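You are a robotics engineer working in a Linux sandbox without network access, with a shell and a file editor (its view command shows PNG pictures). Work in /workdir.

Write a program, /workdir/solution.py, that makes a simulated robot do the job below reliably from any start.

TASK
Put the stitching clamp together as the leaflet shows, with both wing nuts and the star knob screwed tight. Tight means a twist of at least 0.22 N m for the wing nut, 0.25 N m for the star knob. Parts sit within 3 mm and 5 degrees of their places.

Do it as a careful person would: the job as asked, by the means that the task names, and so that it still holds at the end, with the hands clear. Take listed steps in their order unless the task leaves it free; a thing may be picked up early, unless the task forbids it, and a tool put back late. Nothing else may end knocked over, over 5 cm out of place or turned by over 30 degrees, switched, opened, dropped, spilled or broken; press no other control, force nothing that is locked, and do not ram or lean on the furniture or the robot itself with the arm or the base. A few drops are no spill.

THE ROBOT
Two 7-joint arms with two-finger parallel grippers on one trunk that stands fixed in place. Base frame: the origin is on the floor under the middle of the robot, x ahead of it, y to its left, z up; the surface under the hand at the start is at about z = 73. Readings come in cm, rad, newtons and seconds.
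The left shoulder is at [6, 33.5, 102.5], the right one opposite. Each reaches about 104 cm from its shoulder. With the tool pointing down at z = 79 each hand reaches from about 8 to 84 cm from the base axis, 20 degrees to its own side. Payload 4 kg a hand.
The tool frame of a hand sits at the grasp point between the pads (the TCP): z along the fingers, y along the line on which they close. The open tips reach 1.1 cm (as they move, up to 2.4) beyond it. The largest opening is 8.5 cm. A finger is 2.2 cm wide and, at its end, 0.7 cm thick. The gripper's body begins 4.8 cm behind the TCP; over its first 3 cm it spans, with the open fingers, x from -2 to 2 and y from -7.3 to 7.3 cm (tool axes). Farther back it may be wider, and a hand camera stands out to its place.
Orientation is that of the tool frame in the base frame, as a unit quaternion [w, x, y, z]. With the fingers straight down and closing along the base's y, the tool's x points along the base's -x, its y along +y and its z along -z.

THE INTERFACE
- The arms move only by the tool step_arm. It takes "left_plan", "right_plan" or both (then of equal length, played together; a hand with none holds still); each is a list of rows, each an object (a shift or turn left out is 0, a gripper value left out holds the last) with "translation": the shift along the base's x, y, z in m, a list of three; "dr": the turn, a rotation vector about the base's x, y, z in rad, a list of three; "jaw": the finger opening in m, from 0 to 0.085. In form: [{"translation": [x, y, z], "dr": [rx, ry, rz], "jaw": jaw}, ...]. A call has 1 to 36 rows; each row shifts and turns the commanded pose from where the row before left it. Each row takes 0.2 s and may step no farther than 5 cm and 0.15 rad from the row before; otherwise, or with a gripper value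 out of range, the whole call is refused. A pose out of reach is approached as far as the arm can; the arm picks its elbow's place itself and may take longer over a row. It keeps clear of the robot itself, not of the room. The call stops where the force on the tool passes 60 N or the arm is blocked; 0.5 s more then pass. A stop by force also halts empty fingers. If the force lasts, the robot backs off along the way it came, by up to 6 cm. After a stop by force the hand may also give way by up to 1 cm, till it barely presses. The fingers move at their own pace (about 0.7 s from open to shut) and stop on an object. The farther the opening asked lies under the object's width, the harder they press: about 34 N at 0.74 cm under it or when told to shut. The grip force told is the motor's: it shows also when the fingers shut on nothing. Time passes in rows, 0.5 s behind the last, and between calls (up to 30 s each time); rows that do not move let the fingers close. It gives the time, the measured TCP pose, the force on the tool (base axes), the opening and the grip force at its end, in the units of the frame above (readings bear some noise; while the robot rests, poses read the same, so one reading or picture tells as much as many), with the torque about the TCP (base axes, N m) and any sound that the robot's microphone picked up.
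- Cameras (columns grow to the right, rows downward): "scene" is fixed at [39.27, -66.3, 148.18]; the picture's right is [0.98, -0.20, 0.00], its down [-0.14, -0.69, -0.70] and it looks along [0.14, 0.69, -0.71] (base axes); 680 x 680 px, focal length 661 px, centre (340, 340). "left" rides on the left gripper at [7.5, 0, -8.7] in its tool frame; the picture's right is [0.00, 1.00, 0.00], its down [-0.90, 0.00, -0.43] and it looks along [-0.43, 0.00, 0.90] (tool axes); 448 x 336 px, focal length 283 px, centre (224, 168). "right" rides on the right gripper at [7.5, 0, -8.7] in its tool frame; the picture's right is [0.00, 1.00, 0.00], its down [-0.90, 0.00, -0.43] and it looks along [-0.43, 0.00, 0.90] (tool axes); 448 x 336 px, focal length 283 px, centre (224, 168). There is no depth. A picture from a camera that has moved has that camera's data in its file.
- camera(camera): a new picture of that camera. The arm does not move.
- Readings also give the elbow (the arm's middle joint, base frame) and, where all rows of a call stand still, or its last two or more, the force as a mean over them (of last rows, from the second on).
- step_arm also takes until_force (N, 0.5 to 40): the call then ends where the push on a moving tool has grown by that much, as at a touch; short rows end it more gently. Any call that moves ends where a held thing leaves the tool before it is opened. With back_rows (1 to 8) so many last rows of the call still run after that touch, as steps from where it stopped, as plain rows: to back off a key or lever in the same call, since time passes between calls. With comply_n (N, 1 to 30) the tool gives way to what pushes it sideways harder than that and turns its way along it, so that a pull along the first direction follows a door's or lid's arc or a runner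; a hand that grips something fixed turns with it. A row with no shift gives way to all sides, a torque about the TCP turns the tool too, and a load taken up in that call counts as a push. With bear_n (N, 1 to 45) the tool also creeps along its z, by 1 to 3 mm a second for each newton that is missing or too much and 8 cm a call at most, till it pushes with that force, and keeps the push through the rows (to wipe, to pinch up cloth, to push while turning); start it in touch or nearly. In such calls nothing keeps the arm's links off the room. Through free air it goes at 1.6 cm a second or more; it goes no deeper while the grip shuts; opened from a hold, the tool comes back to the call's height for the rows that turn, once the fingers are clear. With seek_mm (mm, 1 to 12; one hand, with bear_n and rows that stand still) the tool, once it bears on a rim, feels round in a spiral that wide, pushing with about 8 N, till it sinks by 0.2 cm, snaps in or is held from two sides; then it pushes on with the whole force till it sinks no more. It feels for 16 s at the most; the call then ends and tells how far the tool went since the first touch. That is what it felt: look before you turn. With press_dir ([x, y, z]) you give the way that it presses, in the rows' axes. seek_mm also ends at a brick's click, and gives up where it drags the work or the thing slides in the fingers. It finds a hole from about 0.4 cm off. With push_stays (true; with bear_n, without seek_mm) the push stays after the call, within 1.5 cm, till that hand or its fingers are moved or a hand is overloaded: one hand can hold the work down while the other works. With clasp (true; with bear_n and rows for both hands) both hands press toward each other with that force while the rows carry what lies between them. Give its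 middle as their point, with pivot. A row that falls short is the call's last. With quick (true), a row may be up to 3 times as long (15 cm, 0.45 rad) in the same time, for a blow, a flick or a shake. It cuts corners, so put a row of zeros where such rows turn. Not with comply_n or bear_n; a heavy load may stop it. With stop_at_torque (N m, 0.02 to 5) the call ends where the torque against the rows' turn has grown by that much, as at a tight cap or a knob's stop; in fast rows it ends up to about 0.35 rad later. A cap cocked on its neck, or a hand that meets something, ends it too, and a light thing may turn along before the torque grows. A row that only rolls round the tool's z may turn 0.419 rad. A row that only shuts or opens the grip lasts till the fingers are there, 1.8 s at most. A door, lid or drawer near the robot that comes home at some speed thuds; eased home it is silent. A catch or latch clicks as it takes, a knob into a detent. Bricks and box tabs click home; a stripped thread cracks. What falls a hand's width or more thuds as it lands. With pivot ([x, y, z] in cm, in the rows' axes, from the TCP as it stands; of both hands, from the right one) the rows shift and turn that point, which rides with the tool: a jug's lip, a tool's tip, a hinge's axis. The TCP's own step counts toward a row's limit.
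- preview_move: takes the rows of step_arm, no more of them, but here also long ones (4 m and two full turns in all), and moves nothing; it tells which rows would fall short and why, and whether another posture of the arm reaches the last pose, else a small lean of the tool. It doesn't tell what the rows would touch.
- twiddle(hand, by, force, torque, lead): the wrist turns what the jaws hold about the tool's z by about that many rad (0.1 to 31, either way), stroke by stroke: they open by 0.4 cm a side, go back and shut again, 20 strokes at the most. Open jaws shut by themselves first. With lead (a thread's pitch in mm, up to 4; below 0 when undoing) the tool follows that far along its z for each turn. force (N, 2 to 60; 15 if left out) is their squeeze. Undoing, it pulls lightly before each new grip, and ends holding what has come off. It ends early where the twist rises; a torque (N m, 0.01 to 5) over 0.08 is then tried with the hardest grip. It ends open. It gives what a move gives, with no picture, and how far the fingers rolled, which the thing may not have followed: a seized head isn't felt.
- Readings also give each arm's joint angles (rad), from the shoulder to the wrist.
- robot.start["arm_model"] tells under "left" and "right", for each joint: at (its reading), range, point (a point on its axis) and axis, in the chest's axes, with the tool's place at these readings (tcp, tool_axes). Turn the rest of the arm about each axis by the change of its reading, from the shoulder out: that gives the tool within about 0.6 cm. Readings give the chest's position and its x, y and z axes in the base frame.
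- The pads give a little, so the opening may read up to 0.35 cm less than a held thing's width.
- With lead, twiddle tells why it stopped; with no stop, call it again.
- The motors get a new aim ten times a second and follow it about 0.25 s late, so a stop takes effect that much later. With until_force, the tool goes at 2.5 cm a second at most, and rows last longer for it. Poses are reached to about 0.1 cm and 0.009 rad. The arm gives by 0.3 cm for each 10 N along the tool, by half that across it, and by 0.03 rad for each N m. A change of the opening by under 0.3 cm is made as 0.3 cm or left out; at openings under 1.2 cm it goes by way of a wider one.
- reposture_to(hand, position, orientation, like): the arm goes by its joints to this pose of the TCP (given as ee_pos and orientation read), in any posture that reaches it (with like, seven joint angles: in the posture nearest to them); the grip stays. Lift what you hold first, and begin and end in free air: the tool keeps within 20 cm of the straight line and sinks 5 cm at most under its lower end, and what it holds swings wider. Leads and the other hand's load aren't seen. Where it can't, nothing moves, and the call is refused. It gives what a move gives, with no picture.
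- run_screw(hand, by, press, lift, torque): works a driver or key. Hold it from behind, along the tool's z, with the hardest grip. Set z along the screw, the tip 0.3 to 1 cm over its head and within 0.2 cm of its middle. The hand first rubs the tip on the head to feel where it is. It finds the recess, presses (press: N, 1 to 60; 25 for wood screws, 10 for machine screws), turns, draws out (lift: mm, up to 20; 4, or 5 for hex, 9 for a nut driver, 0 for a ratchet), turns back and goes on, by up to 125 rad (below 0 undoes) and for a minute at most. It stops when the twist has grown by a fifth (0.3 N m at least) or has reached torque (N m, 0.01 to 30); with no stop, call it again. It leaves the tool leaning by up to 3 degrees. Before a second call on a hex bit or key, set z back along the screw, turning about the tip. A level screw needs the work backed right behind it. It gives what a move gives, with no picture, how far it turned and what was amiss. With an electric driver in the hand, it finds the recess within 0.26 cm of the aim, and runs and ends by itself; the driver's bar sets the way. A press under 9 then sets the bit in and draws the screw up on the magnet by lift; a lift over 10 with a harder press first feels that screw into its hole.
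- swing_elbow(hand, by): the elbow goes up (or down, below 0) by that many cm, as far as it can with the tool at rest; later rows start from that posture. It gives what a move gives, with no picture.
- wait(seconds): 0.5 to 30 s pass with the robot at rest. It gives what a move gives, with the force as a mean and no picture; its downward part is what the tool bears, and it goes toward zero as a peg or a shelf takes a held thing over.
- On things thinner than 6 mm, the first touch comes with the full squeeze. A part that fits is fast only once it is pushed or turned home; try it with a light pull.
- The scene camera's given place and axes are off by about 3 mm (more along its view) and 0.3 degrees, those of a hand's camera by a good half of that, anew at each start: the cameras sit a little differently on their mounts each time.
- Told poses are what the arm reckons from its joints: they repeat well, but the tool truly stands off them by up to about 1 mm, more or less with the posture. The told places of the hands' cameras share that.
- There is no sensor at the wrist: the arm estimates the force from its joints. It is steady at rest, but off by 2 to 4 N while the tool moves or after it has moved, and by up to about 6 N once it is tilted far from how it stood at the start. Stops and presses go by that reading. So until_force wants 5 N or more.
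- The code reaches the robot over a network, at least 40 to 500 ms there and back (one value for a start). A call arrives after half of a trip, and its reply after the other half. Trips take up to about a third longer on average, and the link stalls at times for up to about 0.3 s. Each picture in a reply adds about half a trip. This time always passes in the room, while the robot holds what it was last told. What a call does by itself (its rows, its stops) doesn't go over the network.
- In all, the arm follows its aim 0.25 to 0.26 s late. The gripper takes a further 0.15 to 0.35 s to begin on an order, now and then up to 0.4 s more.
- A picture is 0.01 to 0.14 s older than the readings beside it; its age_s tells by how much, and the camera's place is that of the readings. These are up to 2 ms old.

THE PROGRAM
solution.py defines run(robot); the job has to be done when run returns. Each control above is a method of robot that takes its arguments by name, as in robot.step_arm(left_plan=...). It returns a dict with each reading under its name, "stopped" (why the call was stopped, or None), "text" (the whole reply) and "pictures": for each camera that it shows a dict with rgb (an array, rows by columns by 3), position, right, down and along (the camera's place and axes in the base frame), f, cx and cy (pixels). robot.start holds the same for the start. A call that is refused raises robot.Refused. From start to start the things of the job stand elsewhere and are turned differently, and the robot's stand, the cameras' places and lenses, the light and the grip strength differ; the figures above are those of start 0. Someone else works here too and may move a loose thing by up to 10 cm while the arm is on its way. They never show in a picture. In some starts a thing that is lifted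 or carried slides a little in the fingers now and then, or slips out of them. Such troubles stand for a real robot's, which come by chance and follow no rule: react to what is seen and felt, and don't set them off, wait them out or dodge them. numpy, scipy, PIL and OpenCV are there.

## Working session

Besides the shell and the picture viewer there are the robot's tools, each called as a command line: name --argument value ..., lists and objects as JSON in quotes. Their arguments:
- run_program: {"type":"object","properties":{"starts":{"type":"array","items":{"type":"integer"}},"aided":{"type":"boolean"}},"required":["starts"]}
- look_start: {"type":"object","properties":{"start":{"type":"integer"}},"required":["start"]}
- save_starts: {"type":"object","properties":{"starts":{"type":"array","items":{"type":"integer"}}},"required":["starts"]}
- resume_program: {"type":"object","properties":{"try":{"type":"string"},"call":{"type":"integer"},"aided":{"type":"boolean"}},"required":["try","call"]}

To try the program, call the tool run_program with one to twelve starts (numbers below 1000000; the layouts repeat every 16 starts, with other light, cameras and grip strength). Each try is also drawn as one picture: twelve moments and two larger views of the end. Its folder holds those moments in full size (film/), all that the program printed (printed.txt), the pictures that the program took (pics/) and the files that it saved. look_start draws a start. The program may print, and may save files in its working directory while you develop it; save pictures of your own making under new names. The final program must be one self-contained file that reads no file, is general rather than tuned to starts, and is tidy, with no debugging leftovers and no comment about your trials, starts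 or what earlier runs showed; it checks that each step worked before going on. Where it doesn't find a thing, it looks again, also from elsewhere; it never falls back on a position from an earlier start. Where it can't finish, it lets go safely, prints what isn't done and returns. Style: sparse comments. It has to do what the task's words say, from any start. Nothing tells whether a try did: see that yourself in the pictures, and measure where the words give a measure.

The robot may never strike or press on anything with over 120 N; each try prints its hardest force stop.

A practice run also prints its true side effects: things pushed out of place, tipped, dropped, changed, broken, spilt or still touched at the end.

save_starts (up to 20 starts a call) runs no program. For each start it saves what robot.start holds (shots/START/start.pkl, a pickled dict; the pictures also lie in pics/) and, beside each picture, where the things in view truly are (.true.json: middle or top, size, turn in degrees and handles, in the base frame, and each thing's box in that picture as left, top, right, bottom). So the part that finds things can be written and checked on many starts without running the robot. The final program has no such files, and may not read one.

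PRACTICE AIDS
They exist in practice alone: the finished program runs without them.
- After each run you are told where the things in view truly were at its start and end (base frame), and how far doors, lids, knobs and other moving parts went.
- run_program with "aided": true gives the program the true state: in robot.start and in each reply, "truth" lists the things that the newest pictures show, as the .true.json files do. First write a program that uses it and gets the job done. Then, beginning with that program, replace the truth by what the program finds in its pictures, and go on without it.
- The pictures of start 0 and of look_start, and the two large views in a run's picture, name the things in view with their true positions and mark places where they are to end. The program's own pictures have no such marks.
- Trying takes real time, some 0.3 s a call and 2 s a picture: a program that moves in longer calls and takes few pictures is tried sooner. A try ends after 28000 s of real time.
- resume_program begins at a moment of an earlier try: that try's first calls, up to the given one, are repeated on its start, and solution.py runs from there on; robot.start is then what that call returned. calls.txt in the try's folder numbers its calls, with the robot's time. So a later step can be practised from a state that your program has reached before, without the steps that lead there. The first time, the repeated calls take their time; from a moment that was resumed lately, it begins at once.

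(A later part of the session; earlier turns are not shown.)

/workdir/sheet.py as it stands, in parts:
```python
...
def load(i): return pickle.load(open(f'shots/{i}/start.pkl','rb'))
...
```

View /workdir/v/a.png

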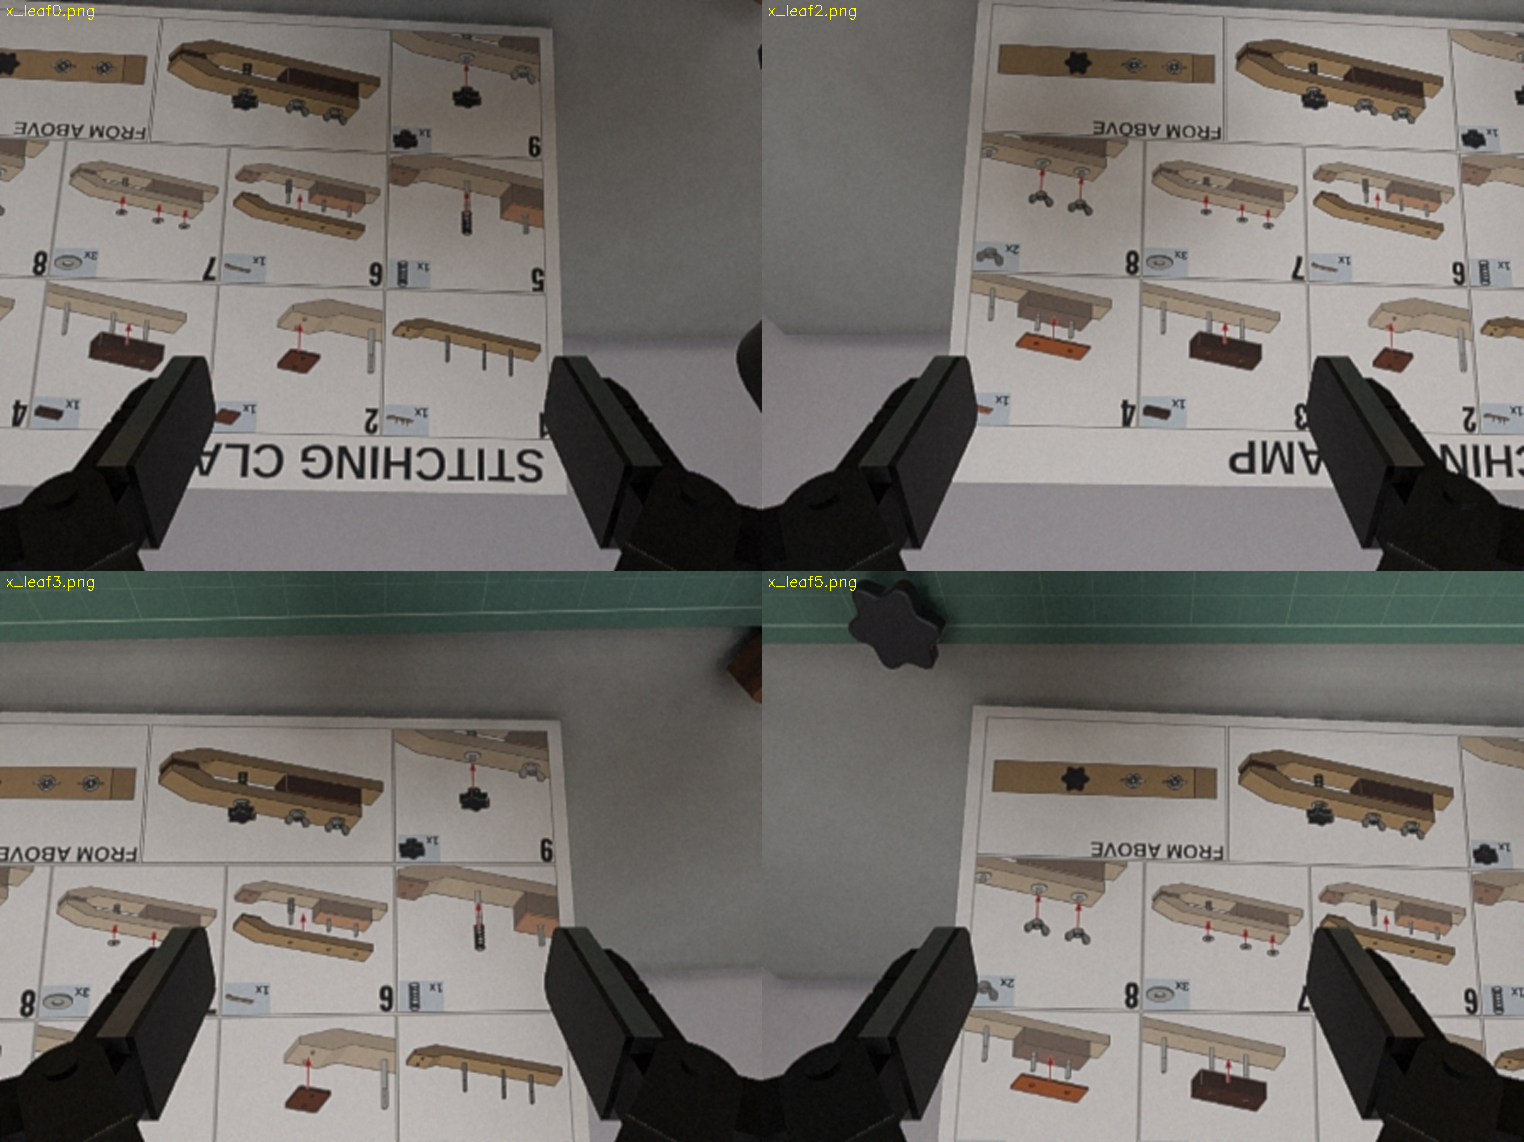

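View /workdir/v/b.png

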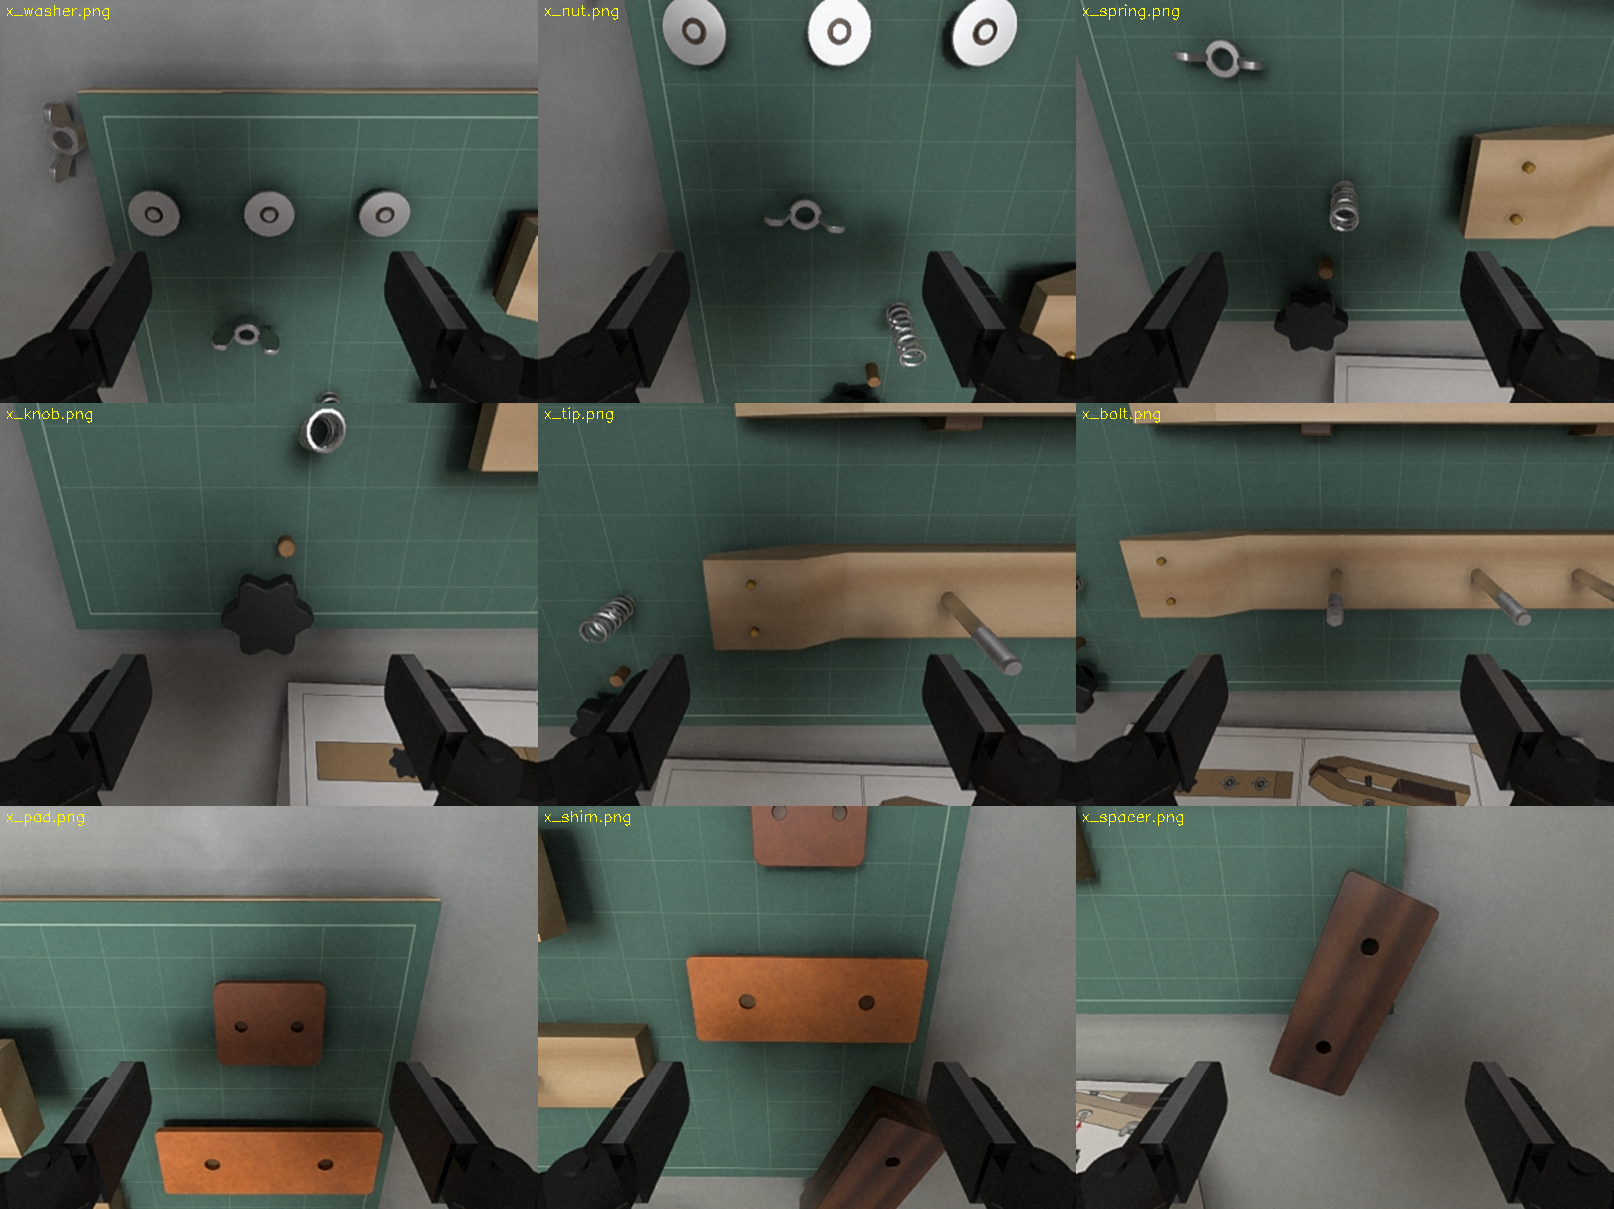

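View /workdir/v/c.png

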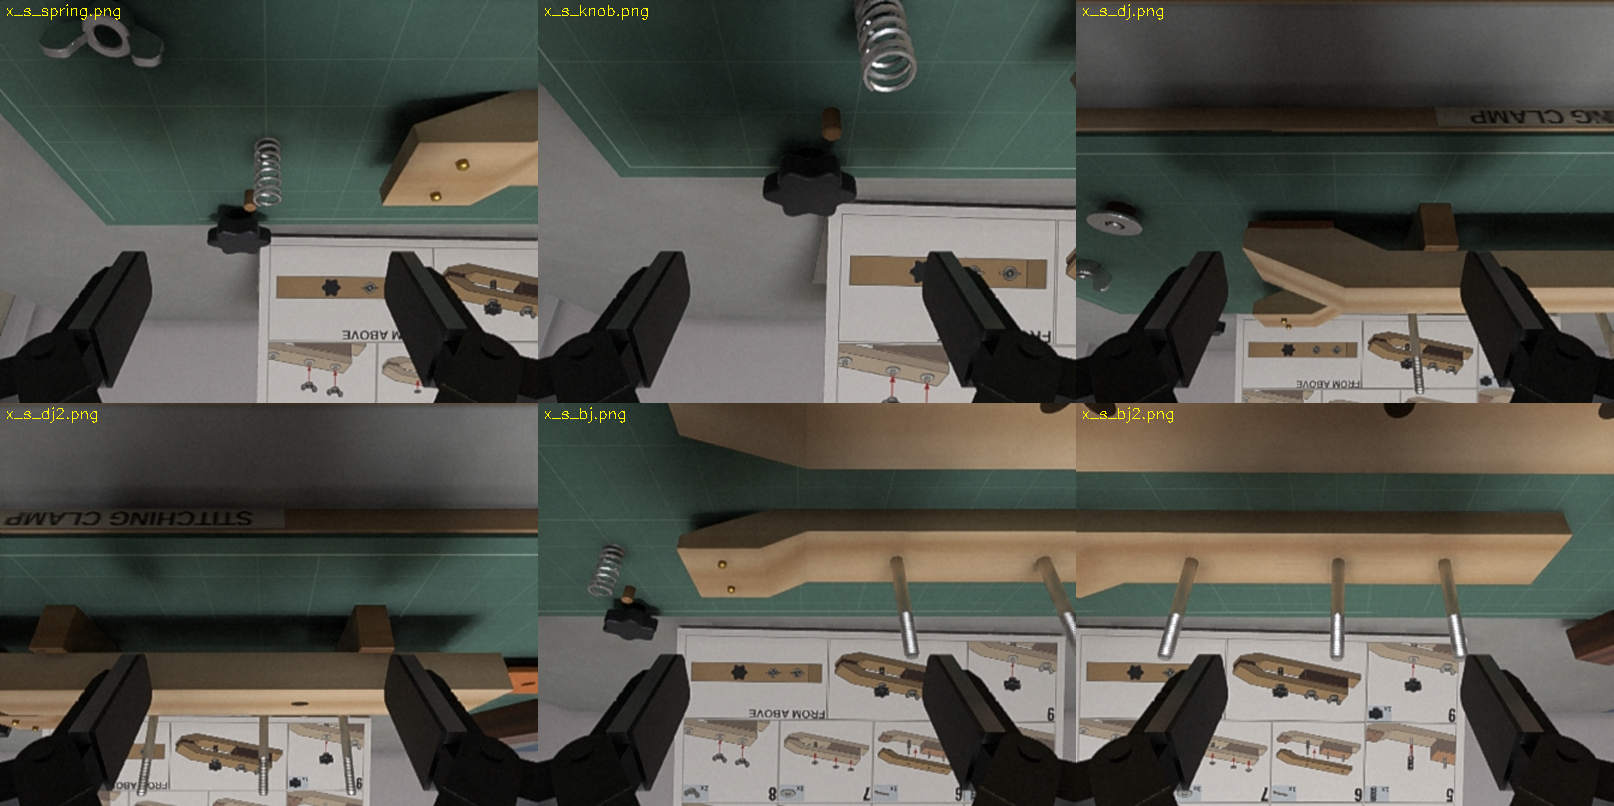

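```bash
cd /workdir; mkdir -p dev; cat > dev/base0.py <<'E'
import numpy as np, pickle, time
from scipy.spatial.transform import Rotation as Rot
from PIL import Image
np.set_printoptions(precision=3,suppress=True,linewidth=200)
def quat2R(q): return Rot.from_quat([q[1],q[2],q[3],q[0]]).as_matrix()
DOWN=np.diag([-1.,1.,-1.])
def Rz(a): return Rot.from_rotvec([0,0,a]).as_matrix()
def Ry(a): return Rot.from_rotvec([0,a,0]).as_matrix()
def Rx(a): return Rot.from_rotvec([a,0,0]).as_matrix()
LOG=open('log.txt','w')
def log(*a): print(*a,file=LOG,flush=True)
class B:
    def __init__(s,robot):
        s.r=robot; s.last=robot.start; s.shots=[]
        s.cmd={h:s.pose(h) for h in('left','right')}
    def pose(s,h): return np.array(s.last[h+'_ee_pos']),quat2R(s.last[h+'_orientation'])
    def move(s,h,p,R=None,jaw=None,hold=0,step=0.04,**kw):
        p0,R0=s.cmd[h]
        if R is None: R=R0
        p=np.array(p,float)
        d=(p-p0)/100; rv=Rot.from_matrix(R@R0.T).as_rotvec()
        n=int(max(1,np.ceil(np.linalg.norm(d)/step),np.ceil(np.linalg.norm(rv)/0.14)))
        rows=[{'translation':list(d/n),'dr':list(rv/n)} for _ in range(n)]+[{'translation':[0,0,0]} for _ in range(hold)]
        if jaw is not None:
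            for r in rows: r['jaw']=jaw
        s.last=s.r.step_arm(**{h+'_plan':rows},**kw)
        s.cmd[h]=(p,R)
        pm,Rm=s.pose(h)
        log(h,p,'err',pm-p,Rot.from_matrix(Rm@R.T).as_rotvec(),s.last['stopped'],'F',s.last[h+'_force'],'w',s.last[h+'_width'],s.last[h+'_finger_force'],'t',s.last['clock'],'q7',s.last[h+'_joint angles'][6])
        if s.last['stopped']: s.cmd[h]=(pm,Rm)
        return s.last
    def shot(s,h,name):
        r=s.r.camera(camera=h); pic=r['pictures'][h]
        s.shots.append(dict(name=name,cam=h,pic=pic,truth=r.get('truth'),state={k:v for k,v in s.last.items() if k not in('pictures','text','truth')}))
        return r
    def save(s): pickle.dump(s.shots,open('x_shots.pkl','wb'))
E
cat > dev/e2.py <<'E'
def run(robot):
    b=B(robot); t0=time.time()
    b.move('left',[35,45,105],DOWN)
    b.move('right',[40,-20,92],DOWN)
    for d in [(0.03,0,0)]*4+[(-0.03,0,0)]*4+[(0,0.03,0)]*3+[(0,-0.03,0)]*3+[(0,0,-0.03)]*3+[(0,0,0)]*2+[(0.5,0,0),(-0.5,0,0),(0,0.5,0),(0,-0.5,0)]:
        b.move('right',b.cmd['right'][0]+d)
    log('real',time.time()-t0)
    for w in (0.085,0.07,0.055,0.04,0.025,0.012,0.0):
        b.move('right',[37,-17,84],jaw=w,hold=4); b.shot('right',f'fing{w}')
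    log('real',time.time()-t0)
    b.move('right',[37,-17,90],jaw=0.085,hold=4)
    def orbit(name,c,dist,yaws,tilt=0):
        for yaw in yaws:
            R=Rz(yaw)@Ry(tilt)@DOWN
            cam=R@np.array([7.5,0,-8.7]); al=R@np.array([-0.43,0,0.9])
            p=np.array(c)-al*dist-cam
            b.move(h,p,R,hold=1); b.shot(h,f'{name}_{yaw}_{tilt}')
    h='right'
    orbit('washer',(33,-26.9,75.5),18,[0,-1.2,0,1.2,2.4,1.2])
    orbit('nut',(40.9,-28.2,75.5),14.5,[1.2,2.4,1.2,0,-1.2])
    b.move(h,b.cmd[h][0]+[0,0,5])
    orbit('spring',(47.7,-22.8,76.2),16,[-1.2,0,1.2])
    orbit('knob',(55.6,-24.8,75.7),15,[1.2,0,-1.2])
    b.move(h,[46,-18,90])
    orbit('tip',(46.5,-14,77),20,[-1.2,0,1.2,2.4])
    b.move(h,[46,-14,95])
    orbit('bolts',(46.5,4,79),24,[2.4,1.2,0,-1.2])
    orbit('dj',(35.5,3,78.7),22,[-1.2,0,1.2,2.4])
    b.move(h,[40,-20,100],Rz(1)@DOWN)
    b.move(h,[35,-45,105],DOWN)
    h='left'
    b.move(h,[35,30,95],DOWN)
    orbit('pad',(33,27.1,75.7),16,[0,1.2,0,-1.2,-2.4])
    orbit('shim',(42,27.1,75.7),18,[-2.4,-1.2,0,1.2])
    orbit('spacer',(55.1,31.3,77.5),18,[1.2,0,-1.2,-2.4])
    b.move(h,[45,25,95],Rz(-1)@DOWN)
    log('real',time.time()-t0)
    b.save()
E
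cat dev/base0.py dev/e2.py > solution.py
```

```text
(no output)
```

run_program --starts '[2]' --aided true

```text
start 2: the program ran to its end; ended at 169 s after 131 calls; force stops 0; side effects: none; picture: runs/003_start2/film.png
truly, at the start (base frame, cm): bolted clamp jaw middle [46.5, 0.4, 78.6], turned -90.0 degrees; spacer block middle [55.1, 31.3, 76.0], turned 157.0 degrees; leather shim middle [42.0, 27.1, 75.5], turned -90.0 degrees; jaw pad middle [33.0, 27.1, 75.5], turned -90.0 degrees; clamp spring middle [47.7, -22.8, 76.2], turned -34.0 degrees; drilled clamp jaw middle [35.5, 0.6, 77.0], turned -90.0 degrees; clamp washer middle [33.0, -21.4, 75.4], turned -90.0 degrees; clamp washer middle [33.0, -26.9, 75.4], turned -90.0 degrees; clamp washer middle [33.0, -32.4, 75.4], turned -90.0 degrees; wing nut middle [40.9, -28.2, 75.5], turned -97.0 degrees; wing nut middle [29.9, -36.8, 74.0], turned 169.0 degrees; star knob middle [55.6, -24.8, 75.7], turned 30.0 degrees; stitching clamp work board middle [42.5, -0.4, 74.9], turned -90.0 degrees; stitching clamp leaflet middle [72.5, -2.9, 86.3], turned -93.0 degrees
truly, at the end (base frame, cm): bolted clamp jaw middle [46.5, 0.4, 78.6], turned -90.0 degrees; spacer block middle [55.1, 31.3, 76.0], turned 157.0 degrees; leather shim middle [42.0, 27.1, 75.5], turned -90.0 degrees; jaw pad middle [33.0, 27.1, 75.5], turned -90.0 degrees; clamp spring middle [47.7, -22.8, 76.2], turned -34.0 degrees; drilled clamp jaw middle [35.5, 0.6, 77.0], turned -90.0 degrees; clamp washer middle [33.0, -21.4, 75.4], turned -90.0 degrees; clamp washer middle [33.0, -26.9, 75.4], turned -90.0 degrees; clamp washer middle [33.0, -32.4, 75.4], turned -90.0 degrees; wing nut middle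 [40.9, -28.2, 75.5], turned -97.0 degrees; wing nut middle [29.9, -36.8, 74.0], turned 169.0 degrees; star knob middle [55.6, -24.8, 75.7], turned 30.0 degrees; stitching clamp work board middle [42.5, -0.4, 74.9], turned -90.0 degrees
```

```bash
cd /workdir; ls runs; cut -c1-190 runs/003*/log.txt | head -64; grep real runs/003*/log.txt
```

```text
002_start2
003_start2
left [ 35.  45. 105.] err [ 0.02 -0.03  0.  ] [-0.002 -0.006 -0.002] None F [0.3, -3.0, 0.6] w 8.51 0.2 t 2.9 q7 3.061
right [ 40. -20.  92.] err [-0.04  0.06 -0.02] [-0.002  0.     0.   ] None F [1.0, 0.3, -2.6] w 8.51 0.0 t 4.6 q7 2.232
right [ 40.03 -20.    92.  ] err [-0.07  0.03  0.01] [0. 0. 0.] None F [1.0, 0.0, -2.9] w 8.51 0.0 t 5.5 q7 2.234
right [ 40.06 -20.    92.  ] err [-0.01  0.   -0.03] [0. 0. 0.] None F [0.2, 0.4, -2.5] w 8.51 0.1 t 6.4 q7 2.236
right [ 40.09 -20.    92.  ] err [-0.04  0.   -0.02] [0. 0. 0.] None F [0.2, 0.4, -2.5] w 8.51 0.1 t 7.3 q7 2.236
right [ 40.12 -20.    92.  ] err [-0.07  0.   -0.02] [0. 0. 0.] None F [0.2, 0.4, -2.5] w 8.51 0.0 t 8.2 q7 2.236
right [ 40.09 -20.    92.  ] err [-0.04  0.   -0.02] [0. 0. 0.] None F [0.3, 0.4, -2.5] w 8.51 0.1 t 9.1 q7 2.236
right [ 40.06 -20.    92.  ] err [-0.01  0.   -0.02] [0. 0. 0.] None F [0.3, 0.4, -2.5] w 8.51 0.1 t 10.0 q7 2.236
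right [ 40.03 -20.    92.  ] err [ 0.02  0.   -0.02] [0. 0. 0.] None F [0.2, 0.3, -2.6] w 8.51 0.0 t 10.8 q7 2.236
right [ 40. -20.  92.] err [-0.05  0.01  0.01] [0. 0. 0.] None F [0.6, 0.2, -2.4] w 8.51 0.0 t 11.8 q7 2.234
right [ 40.   -19.97  92.  ] err [-0.05 -0.02  0.01] [0. 0. 0.] None F [0.7, 0.2, -2.3] w 8.51 0.1 t 12.6 q7 2.234
right [ 40.   -19.94  92.  ] err [-0.05 -0.05  0.01] [0. 0. 0.] None F [0.7, 0.2, -2.3] w 8.51 0.1 t 13.5 q7 2.234
right [ 40.   -19.91  92.  ] err [-0.04  0.01 -0.01] [0. 0. 0.] None F [1.0, 0.0, -2.7] w 8.51 0.0 t 14.4 q7 2.232
right [ 40.   -19.94  92.  ] err [-0.05 -0.06 -0.01] [0.002 0.    0.   ] None F [0.7, 0.4, -2.4] w 8.51 0.1 t 15.3 q7 2.234
right [ 40.   -19.97  92.  ] err [-0.04 -0.04  0.  ] [0. 0. 0.] None F [0.8, 0.3, -2.4] w 8.51 0.1 t 16.2 q7 2.234
right [ 40. -20.  92.] err [-0.05 -0.01 -0.01] [0. 0. 0.] None F [0.7, 0.3, -2.4] w 8.51 0.0 t 17.1 q7 2.234
right [ 40.   -20.    91.97] err [-0.04 -0.01  0.02] [0. 0. 0.] None F [0.7, 0.2, -2.3] w 8.51 0.0 t 18.0 q7 2.234
right [ 40.   -20.    91.94] err [-0.03  0.02 -0.05] [0. 0. 0.] None F [0.8, -0.2, -2.1] w 8.51 0.0 t 18.9 q7 2.232
right [ 40.   -20.    91.91] err [-0.02  0.02 -0.02] [0. 0. 0.] None F [0.8, -0.1, -2.1] w 8.51 0.1 t 19.8 q7 2.232
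right [ 40.   -20.    91.91] err [-0.02  0.02 -0.02] [0. 0. 0.] None F [0.8, -0.2, -2.1] w 8.51 0.1 t 20.7 q7 2.232
right [ 40.   -20.    91.91] err [-0.02  0.02 -0.02] [0. 0. 0.] None F [0.8, -0.2, -2.2] w 8.51 0.0 t 21.6 q7 2.232
right [ 40.5  -20.    91.91] err [-0.04 -0.07  0.02] [0. 0. 0.] None F [-0.2, -0.7, -3.0] w 8.51 0.0 t 22.5 q7 2.239
right [ 40.   -20.    91.91] err [-0.03  0.03 -0.03] [0. 0. 0.] None F [1.7, -0.7, -3.2] w 8.51 0.0 t 23.4 q7 2.232
right [ 40.   -19.5   91.91] err [-0.07 -0.02 -0.02] [0. 0. 0.] None F [1.5, -1.5, -3.8] w 8.51 0.0 t 24.2 q7 2.22
right [ 40.   -20.    91.91] err [-0.02  0.01 -0.01] [0.002 0.    0.   ] None F [1.5, 0.3, -3.3] w 8.51 0.1 t 25.1 q7 2.232
real 26.96789526939392
right [ 37. -17.  84.] err [-0.04 -0.04 -0.04] [0. 0. 0.] None F [-1.9, -3.2, 0.6] w 8.51 0.1 t 27.2 q7 1.963
right [ 37. -17.  84.] err [-0.04 -0.04 -0.03] [0. 0. 0.] None F [-2.0, -3.3, 0.6] w 7.04 0.0 t 29.6 q7 1.963
right [ 37. -17.  84.] err [-0.04 -0.04 -0.03] [0. 0. 0.] None F [-1.9, -3.3, 0.7] w 5.52 0.0 t 32.0 q7 1.963
right [ 37. -17.  84.] err [-0.04 -0.04 -0.03] [0. 0. 0.] None F [-1.9, -3.3, 0.7] w 4.0 0.1 t 34.3 q7 1.963
right [ 37. -17.  84.] err [-0.04 -0.04 -0.03] [0. 0. 0.] None F [-1.9, -3.3, 0.6] w 2.53 0.0 t 36.7 q7 1.963
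right [ 37. -17.  84.] err [-0.04 -0.04 -0.03] [0. 0. 0.] None F [-1.9, -3.3, 0.6] w 1.21 0.0 t 39.0 q7 1.963
right [ 37. -17.  84.] err [-0.04 -0.04 -0.03] [0. 0. 0.] None F [-1.9, -3.3, 0.6] w 0.0 20.0 t 41.4 q7 1.963
real 46.46087956428528
right [ 37. -17.  90.] err [-0.04 -0.01 -0.06] [0.    0.002 0.004] None F [-0.9, 0.8, -1.2] w 8.47 0.1 t 43.5 q7 2.096
right [ 32.76 -26.9   83.  ] err [-0.11  0.05  0.02] [0.    0.002 0.004] None F [0.0, -0.8, -0.5] w 8.47 0.1 t 45.2 q7 2.122
right [ 32.913 -26.676  83.   ] err [ 0.007 -0.074 -0.07 ] [-0.001  0.006  0.002] None F [-1.1, -0.7, -1.7] w 8.47 0.0 t 48.2 q7 1.227
right [ 32.76 -26.9   83.  ] err [-0.03  0.07 -0.02] [0.    0.    0.002] None F [-2.1, 0.1, -3.4] w 8.51 0.0 t 51.3 q7 2.115
right [ 32.913 -27.124  83.   ] err [ 0.017  0.084 -0.04 ] [ 0.001  0.003 -0.002] None F [1.4, -0.8, -1.5] w 8.47 0.0 t 54.2 q7 2.971
right [ 33.177 -27.062  83.   ] err [-0.237  0.122  0.01 ] [-0.001 -0.004 -0.541] None F [-1.4, 0.1, 0.4] w 8.47 0.1 t 56.9 q7 3.058
right [ 32.913 -27.124  83.   ] err [-0.233  0.124 -0.03 ] [-0.006 -0.002 -0.538] None F [-0.1, -2.7, -1.6] w 8.47 0.0 t 59.8 q7 2.037
right [ 41.358 -27.021  79.85 ] err [-0.298  0.041 -0.01 ] [-0.01   0.    -0.536] None F [-0.3, 0.4, -2.4] w 8.47 0.0 t 61.6 q7 2.286
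right [ 39.967 -27.346  79.85 ] err [-0.007  0.206  0.   ] [-0.001 -0.004 -0.86 ] None F [-1.8, -1.1, -0.8] w 8.47 0.1 t 64.3 q7 3.06
right [ 41.358 -27.021  79.85 ] err [ 0.012  0.201 -0.01 ] [-0.01  0.   -0.86] None F [0.8, 0.7, -2.7] w 8.47 0.2 t 67.2 q7 1.972
right [ 42.165 -28.2    79.85 ] err [0.035 0.21  0.   ] [-0.004  0.004 -0.856] None F [0.9, 0.4, -0.2] w 8.47 0.1 t 70.2 q7 0.859
right [ 41.358 -29.379  79.85 ] err [ 0.022  0.249 -0.02 ] [ 0.002  0.006 -0.855] None F [-0.3, -1.9, -1.2] w 8.47 0.1 t 73.2 q7 -0.297
right [ 41.358 -29.379  84.85 ] err [-0.058  0.259  0.06 ] [ 0.004  0.002 -0.852] None F [0.6, -1.3, -3.3] w 8.51 0.0 t 74.5 q7 -0.248
right [ 47.925 -23.378  81.9  ] err [-0.045  0.238  0.   ] [ 0.001  0.005 -0.855] None F [-0.4, -1.2, -2.2] w 8.47 0.0 t 76.0 q7 -0.227
right [ 48.32 -22.8   81.9 ] err [-0.05  0.24  0.04] [ 0.    0.01 -0.86] None F [0.7, -0.2, -2.3] w 8.47 0.1 t 79.0 q7 0.932
right [ 47.925 -22.222  81.9  ] err [-0.045  0.162  0.03 ] [-0.007  0.003 -0.856] None F [-2.4, -1.1, -2.2] w 8.47 0.0 t 82.0 q7 2.087
right [ 55.98  -23.821  80.5  ] err [-0.03   0.131 -0.05 ] [-0.01   0.003 -0.858] None F [-2.2, -0.5, -2.0] w 8.47 0.0 t 83.8 q7 2.339
right [ 56.65 -24.8   80.5 ] err [ 0.01  0.19 -0.01] [ 0.     0.008 -0.856] None F [-2.1, 0.6, -2.9] w 8.47 0.1 t 86.8 q7 1.185
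right [ 55.98  -25.779  80.5  ] err [-0.02   0.129  0.02 ] [ 0.002  0.003 -0.858] None F [-0.6, -1.3, -1.2] w 8.47 0.0 t 89.8 q7 -0.01
right [ 46. -18.  90.] err [-0.03  0.11  0.  ] [ 0.003  0.001 -0.855] None F [1.8, -1.4, -2.5] w 8.47 0.0 t 91.6 q7 -0.337
right [ 46.101 -12.975  86.3  ] err [-0.011  0.115  0.01 ] [ 0.002  0.003 -0.858] None F [-1.1, -1.9, -2.1] w 8.47 0.1 t 92.9 q7 -0.412
right [ 45.4 -14.   86.3] err [-0.06  0.19  0.02] [ 0.     0.01  -0.858] None F [0.2, 0.3, -2.1] w 8.47 0.1 t 95.9 q7 0.728
right [ 46.101 -15.025  86.3  ] err [0.019 0.205 0.03 ] [-0.004  0.002 -0.858] None F [1.1, -0.8, 0.0] w 8.47 0.1 t 98.8 q7 1.97
right [ 47.311 -14.743  86.3  ] err [-0.211  0.173  0.06 ] [-0.005 -0.007 -0.91 ] None F [1.5, 0.0, -0.3] w 8.47 0.2 t 101.7 q7 3.061
right [ 46. -14.  95.] err [-0.18  0.17  0.05] [-0.006 -0.009 -0.913] None F [-0.7, 1.3, -3.4] w 8.47 0.0 t 103.4 q7 3.058
right [48.579  2.095 91.9  ] err [-0.879 -3.045  0.66 ] [-0.003 -0.008 -0.913] None F [0.2, -0.7, -1.4] w 8.47 0.1 t 105.1 q7 3.065
right [45.478  1.372 91.9  ] err [-0.898 -3.112  0.58 ] [-0.011 -0.005 -0.917] None F [-0.5, -0.1, -2.4] w 8.47 0.1 t 108.1 q7 1.868
right [43.68  4.   91.9 ] err [-0.82 -3.09  0.67] [-0.006  0.002 -0.916] None F [-0.6, -1.4, -0.1] w 8.51 0.1 t 111.0 q7 0.709
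right [45.478  6.628 91.9  ] err [-0.868 -3.068  0.68 ] [ 0.007  0.01  -0.922] None F [-0.5, -0.5, -0.7] w 8.47 0.0 t 114.0 q7 -0.346
right [34.79   4.827 89.8  ] err [-0.88  -3.107  0.64 ] [ 0.006  0.009 -0.922] None F [0.4, 1.0, -2.2] w 8.47 0.0 t 115.7 q7 -0.613
real 26.96789526939392
real 46.46087956428528
real 196.6160261631012
```

```bash
cd /workdir; cat > dev/util.py <<'E'
import pickle,numpy as np,cv2
np.set_printoptions(precision=3,suppress=True,linewidth=200)
def grid(ims,out,cols=3,scale=1.0,names=None,interp=cv2.INTER_CUBIC):
    ims=[cv2.resize(np.ascontiguousarray(i),None,fx=scale,fy=scale,interpolation=interp if scale>=1 else cv2.INTER_AREA) for i in ims]
    ims=[np.dstack([i]*3) if i.ndim==2 else i for i in ims]
    H=max(i.shape[0] for i in ims);W=max(i.shape[1] for i in ims)
    rows=(len(ims)+cols-1)//cols
    M=np.zeros((rows*H,cols*W,3),np.uint8)
    for k,im in enumerate(ims):
        if names: cv2.putText(im,str(names[k]),(3,12),0,0.42,(255,255,0),1)
        M[k//cols*H:k//cols*H+im.shape[0],k%cols*W:k%cols*W+im.shape[1]]=im
    cv2.imwrite(out,M[...,::-1])
E
python3 - <<'E'
import sys; sys.path.insert(0,'dev')
from util import *
S=pickle.load(open('runs/003_start2/x_shots.pkl','rb'))
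print([(i,s['name']) for i,s in enumerate(S)])
sel=[0,2,4,6,7,13,15,25,29,31,33,38]
grid([S[i]['pic']['rgb'] for i in sel],'v/a.png',4,0.9,[S[i]['name'] for i in sel])
print(S[0]['pic'].keys())
E
tail -18 runs/003*/log.txt | cut -c1-170
```

```text
[(0, 'fing0.085'), (1, 'fing0.07'), (2, 'fing0.055'), (3, 'fing0.04'), (4, 'fing0.025'), (5, 'fing0.012'), (6, 'fing0.0'), (7, 'washer_0_0'), (8, 'washer_-1.2_0'), (9, 'washer_0_0'), (10, 'washer_1.2_0'), (11, 'washer_2.4_0'), (12, 'washer_1.2_0'), (13, 'nut_1.2_0'), (14, 'nut_2.4_0'), (15, 'nut_1.2_0'), (16, 'nut_0_0'), (17, 'nut_-1.2_0'), (18, 'spring_-1.2_0'), (19, 'spring_0_0'), (20, 'spring_1.2_0'), (21, 'knob_1.2_0'), (22, 'knob_0_0'), (23, 'knob_-1.2_0'), (24, 'tip_-1.2_0'), (25, 'tip_0_0'), (26, 'tip_1.2_0'), (27, 'tip_2.4_0'), (28, 'bolts_2.4_0'), (29, 'bolts_1.2_0'), (30, 'bolts_0_0'), (31, 'bolts_-1.2_0'), (32, 'dj_-1.2_0'), (33, 'dj_0_0'), (34, 'dj_1.2_0'), (35, 'dj_2.4_0'), (36, 'pad_0_0'), (37, 'pad_1.2_0'), (38, 'pad_0_0'), (39, 'pad_-1.2_0'), (40, 'pad_-2.4_0'), (41, 'shim_-2.4_0'), (42, 'shim_-1.2_0'), (43, 'shim_0_0'), (44, 'shim_1.2_0'), (45, 'spacer_1.2_0'), (46, 'spacer_0_0'), (47, 'spacer_-1.2_0'), (48, 'spacer_-2.4_0')]
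dict_keys(['position', 'right', 'down', 'along', 'f', 'cx', 'cy', 'age_s', 'rgb'])
right [ 40. -20. 100.] err [-0.81 -3.02  0.66] [-0.007  0.001 -0.918] None F [-0.1, -0.8, -2.4] w 8.47 0.1 t 127.7 q7 1.824
right [ 35. -45. 105.] err [-0.66 -2.92  0.59] [-0.004  0.008 -0.914] None F [-1.5, 0.9, -1.6] w 8.47 0.1 t 130.8 q7 1.674
left [35. 30. 95.] err [-0.02 -0.05 -0.05] [0.004 0.004 0.   ] None F [0.2, -0.6, 0.0] w 8.51 0.0 t 132.5 q7 2.463
left [33.62 27.1  81.4 ] err [ 0.02 -0.06  0.03] [-0.002  0.002  0.   ] None F [2.0, -0.8, -0.3] w 8.51 0.0 t 134.2 q7 1.991
left [33.225 27.678 81.4  ] err [ 0.115 -0.088 -0.05 ] [-0.001  0.004  0.001] None F [-0.2, -2.8, 1.0] w 8.51 0.0 t 137.1 q7 1.108
left [33.62 27.1  81.4 ] err [ 0.04 -0.05 -0.01] [0.    0.004 0.002] None F [-0.2, -0.2, -0.6] w 8.51 0.1 t 140.1 q7 1.993
left [33.225 26.522 81.4  ] err [ 0.125 -0.022 -0.04 ] [-0.001  0.006  0.002] None F [-0.9, -0.2, 0.9] w 8.51 0.0 t 143.0 q7 2.941
left [32.543 26.681 81.4  ] err [ 0.337 -0.051 -0.02 ] [ 0.003 -0.001  0.535] None F [1.3, -1.0, -0.1] w 8.51 0.0 t 145.7 q7 3.065
left [42.177 27.262 83.2  ] err [-9.147 -0.692 -1.71 ] [ 0.003 -0.001  0.535] None F [-0.4, -0.8, 0.1] w 8.51 0.1 t 146.8 q7 3.068
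left [41.913 27.324 83.2  ] err [-9.213 -0.704 -1.73 ] [ 0.009 -0.001  0.538] None F [0.6, -0.6, 0.3] w 8.51 0.1 t 149.8 q7 2.004
left [41.76 27.1  83.2 ] err [-9.18 -0.62 -1.76] [0.004 0.004 0.537] None F [0.4, -0.8, -0.1] w 8.51 0.1 t 152.7 q7 0.88
left [41.913 26.876 83.2  ] err [-9.183 -0.626 -1.74 ] [-0.003 -0.002  0.539] None F [0.5, -2.0, -1.0] w 8.51 0.2 t 155.7 q7 -0.244
left [55.013 31.076 85.   ] err [-9.173 -0.556 -1.8  ] [-0.006  0.008  0.536] None F [-1.3, -1.5, -0.9] w 8.51 0.1 t 157.6 q7 0.227
left [54.86 31.3  85.  ] err [-9.24 -0.62 -1.72] [0.    0.004 0.538] None F [-1.1, -1.7, 0.5] w 8.51 0.1 t 160.6 q7 1.365
left [55.013 31.524 85.   ] err [-9.243 -0.694 -1.7  ] [0.006 0.001 0.534] None F [-0.3, -1.0, 0.1] w 8.51 0.2 t 163.5 q7 2.525
left [55.277 31.462 85.   ] err [-9.457 -0.672 -1.75 ] [ 0.007 -0.002  1.123] None F [0.3, -1.0, 0.6] w 8.51 0.1 t 165.8 q7 3.067
left [45. 25. 95.] err [-9.49 -0.76 -1.73] [0.01  0.002 1.128] None F [-0.2, -0.7, 0.2] w 8.51 0.1 t 168.7 q7 1.515
real 196.6160261631012
```

View /workdir/v/a.png

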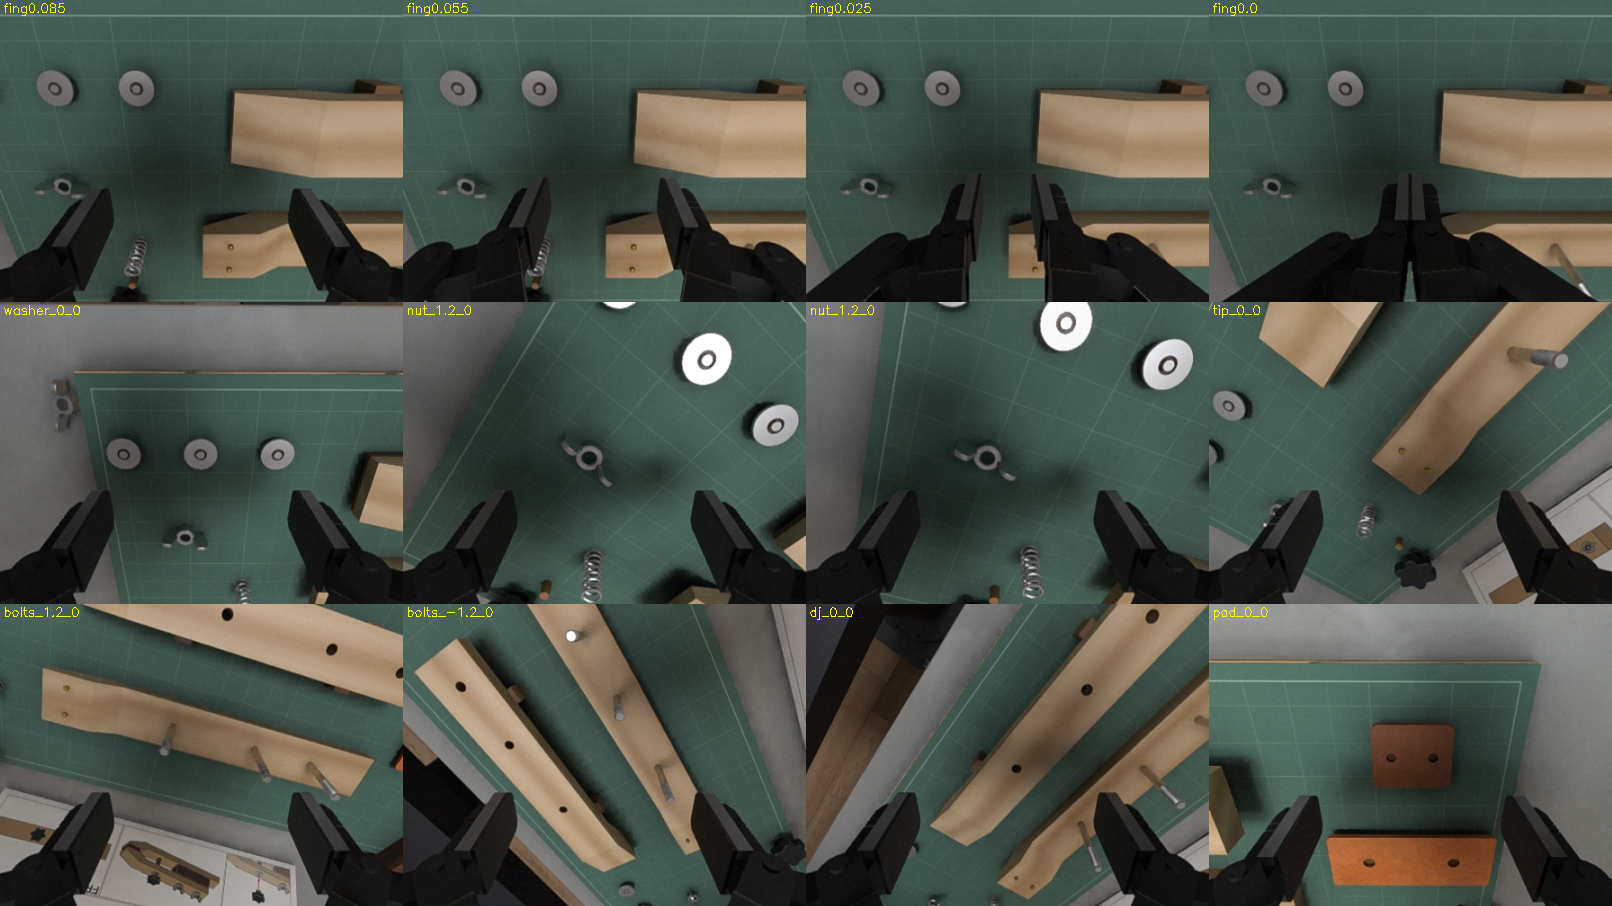

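```bash
cd /workdir; cat >> dev/util.py <<'E'
def proj(pic,P):
    d=np.asarray(P,float)-pic['position']; z=d@pic['along']
    return np.stack([pic['f']*(d@pic['right'])/z+pic['cx']-0.5,pic['f']*(d@pic['down'])/z+pic['cy']-0.5],-1)
def rect(pic,o,eu,ev,ur,vr,ppc=40,ticks=True):
    u=np.arange(ur[0],ur[1],1/ppc); v=np.arange(vr[1],vr[0],-1/ppc)
    P=np.array(o,float)+u[None,:,None]*np.array(eu,float)+v[:,None,None]*np.array(ev,float)
    m=proj(pic,P).astype(np.float32)
    im=cv2.remap(pic['rgb'],m[...,0],m[...,1],cv2.INTER_CUBIC)
    if ticks:
        for a in range(int(np.ceil(ur[0])),int(ur[1])+1):
            x=int((a-ur[0])*ppc); 
            cv2.putText(im,str(a),(x+1,im.shape[0]-3),0,0.35,(255,255,0),1)
            for b in range(int(np.ceil(vr[0])),int(vr[1])+1):
                y=int((vr[1]-b)*ppc); cv2.circle(im,(x,y),1,(255,0,255),-1)
        for b in range(int(np.ceil(vr[0])),int(vr[1])+1):
            cv2.putText(im,str(b),(2,int((vr[1]-b)*ppc)),0,0.35,(255,255,0),1)
    return im
E
python3 - <<'E'
import sys; sys.path.insert(0,'dev')
from util import *
S={n:p for n,p,t in pickle.load(open('runs/002_start2/x_shots.pkl','rb'))}
ims=[rect(S['s_bj'],(44,0.4,74.5),(0,-1,0),(0,0,1),(-2,19),(-1,4.5),40),
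rect(S['s_bj2'],(46.5,0.4,74.5),(0,-1,0),(0,0,1),(-18,5),(0,9),40),
rect(S['s_dj'],(33,0.6,74.5),(0,-1,0),(0,0,1),(-2,19),(-1,5),40),
rect(S['s_dj2'],(33,0.6,74.5),(0,-1,0),(0,0,1),(-18,5),(-1,5),40),
rect(S['s_bj'],(45.2,0.4,74.5),(0,-1,0),(0,0,1),(10,19),(0,5),70),
rect(S['s_washer'],(33,-21.4,74.5),(0,-1,0),(0,0,1),(-3,3),(-1,3),80),
]
grid(ims[:5],'v/a.png',2,0.85)
E
```

```text
(no output)
```

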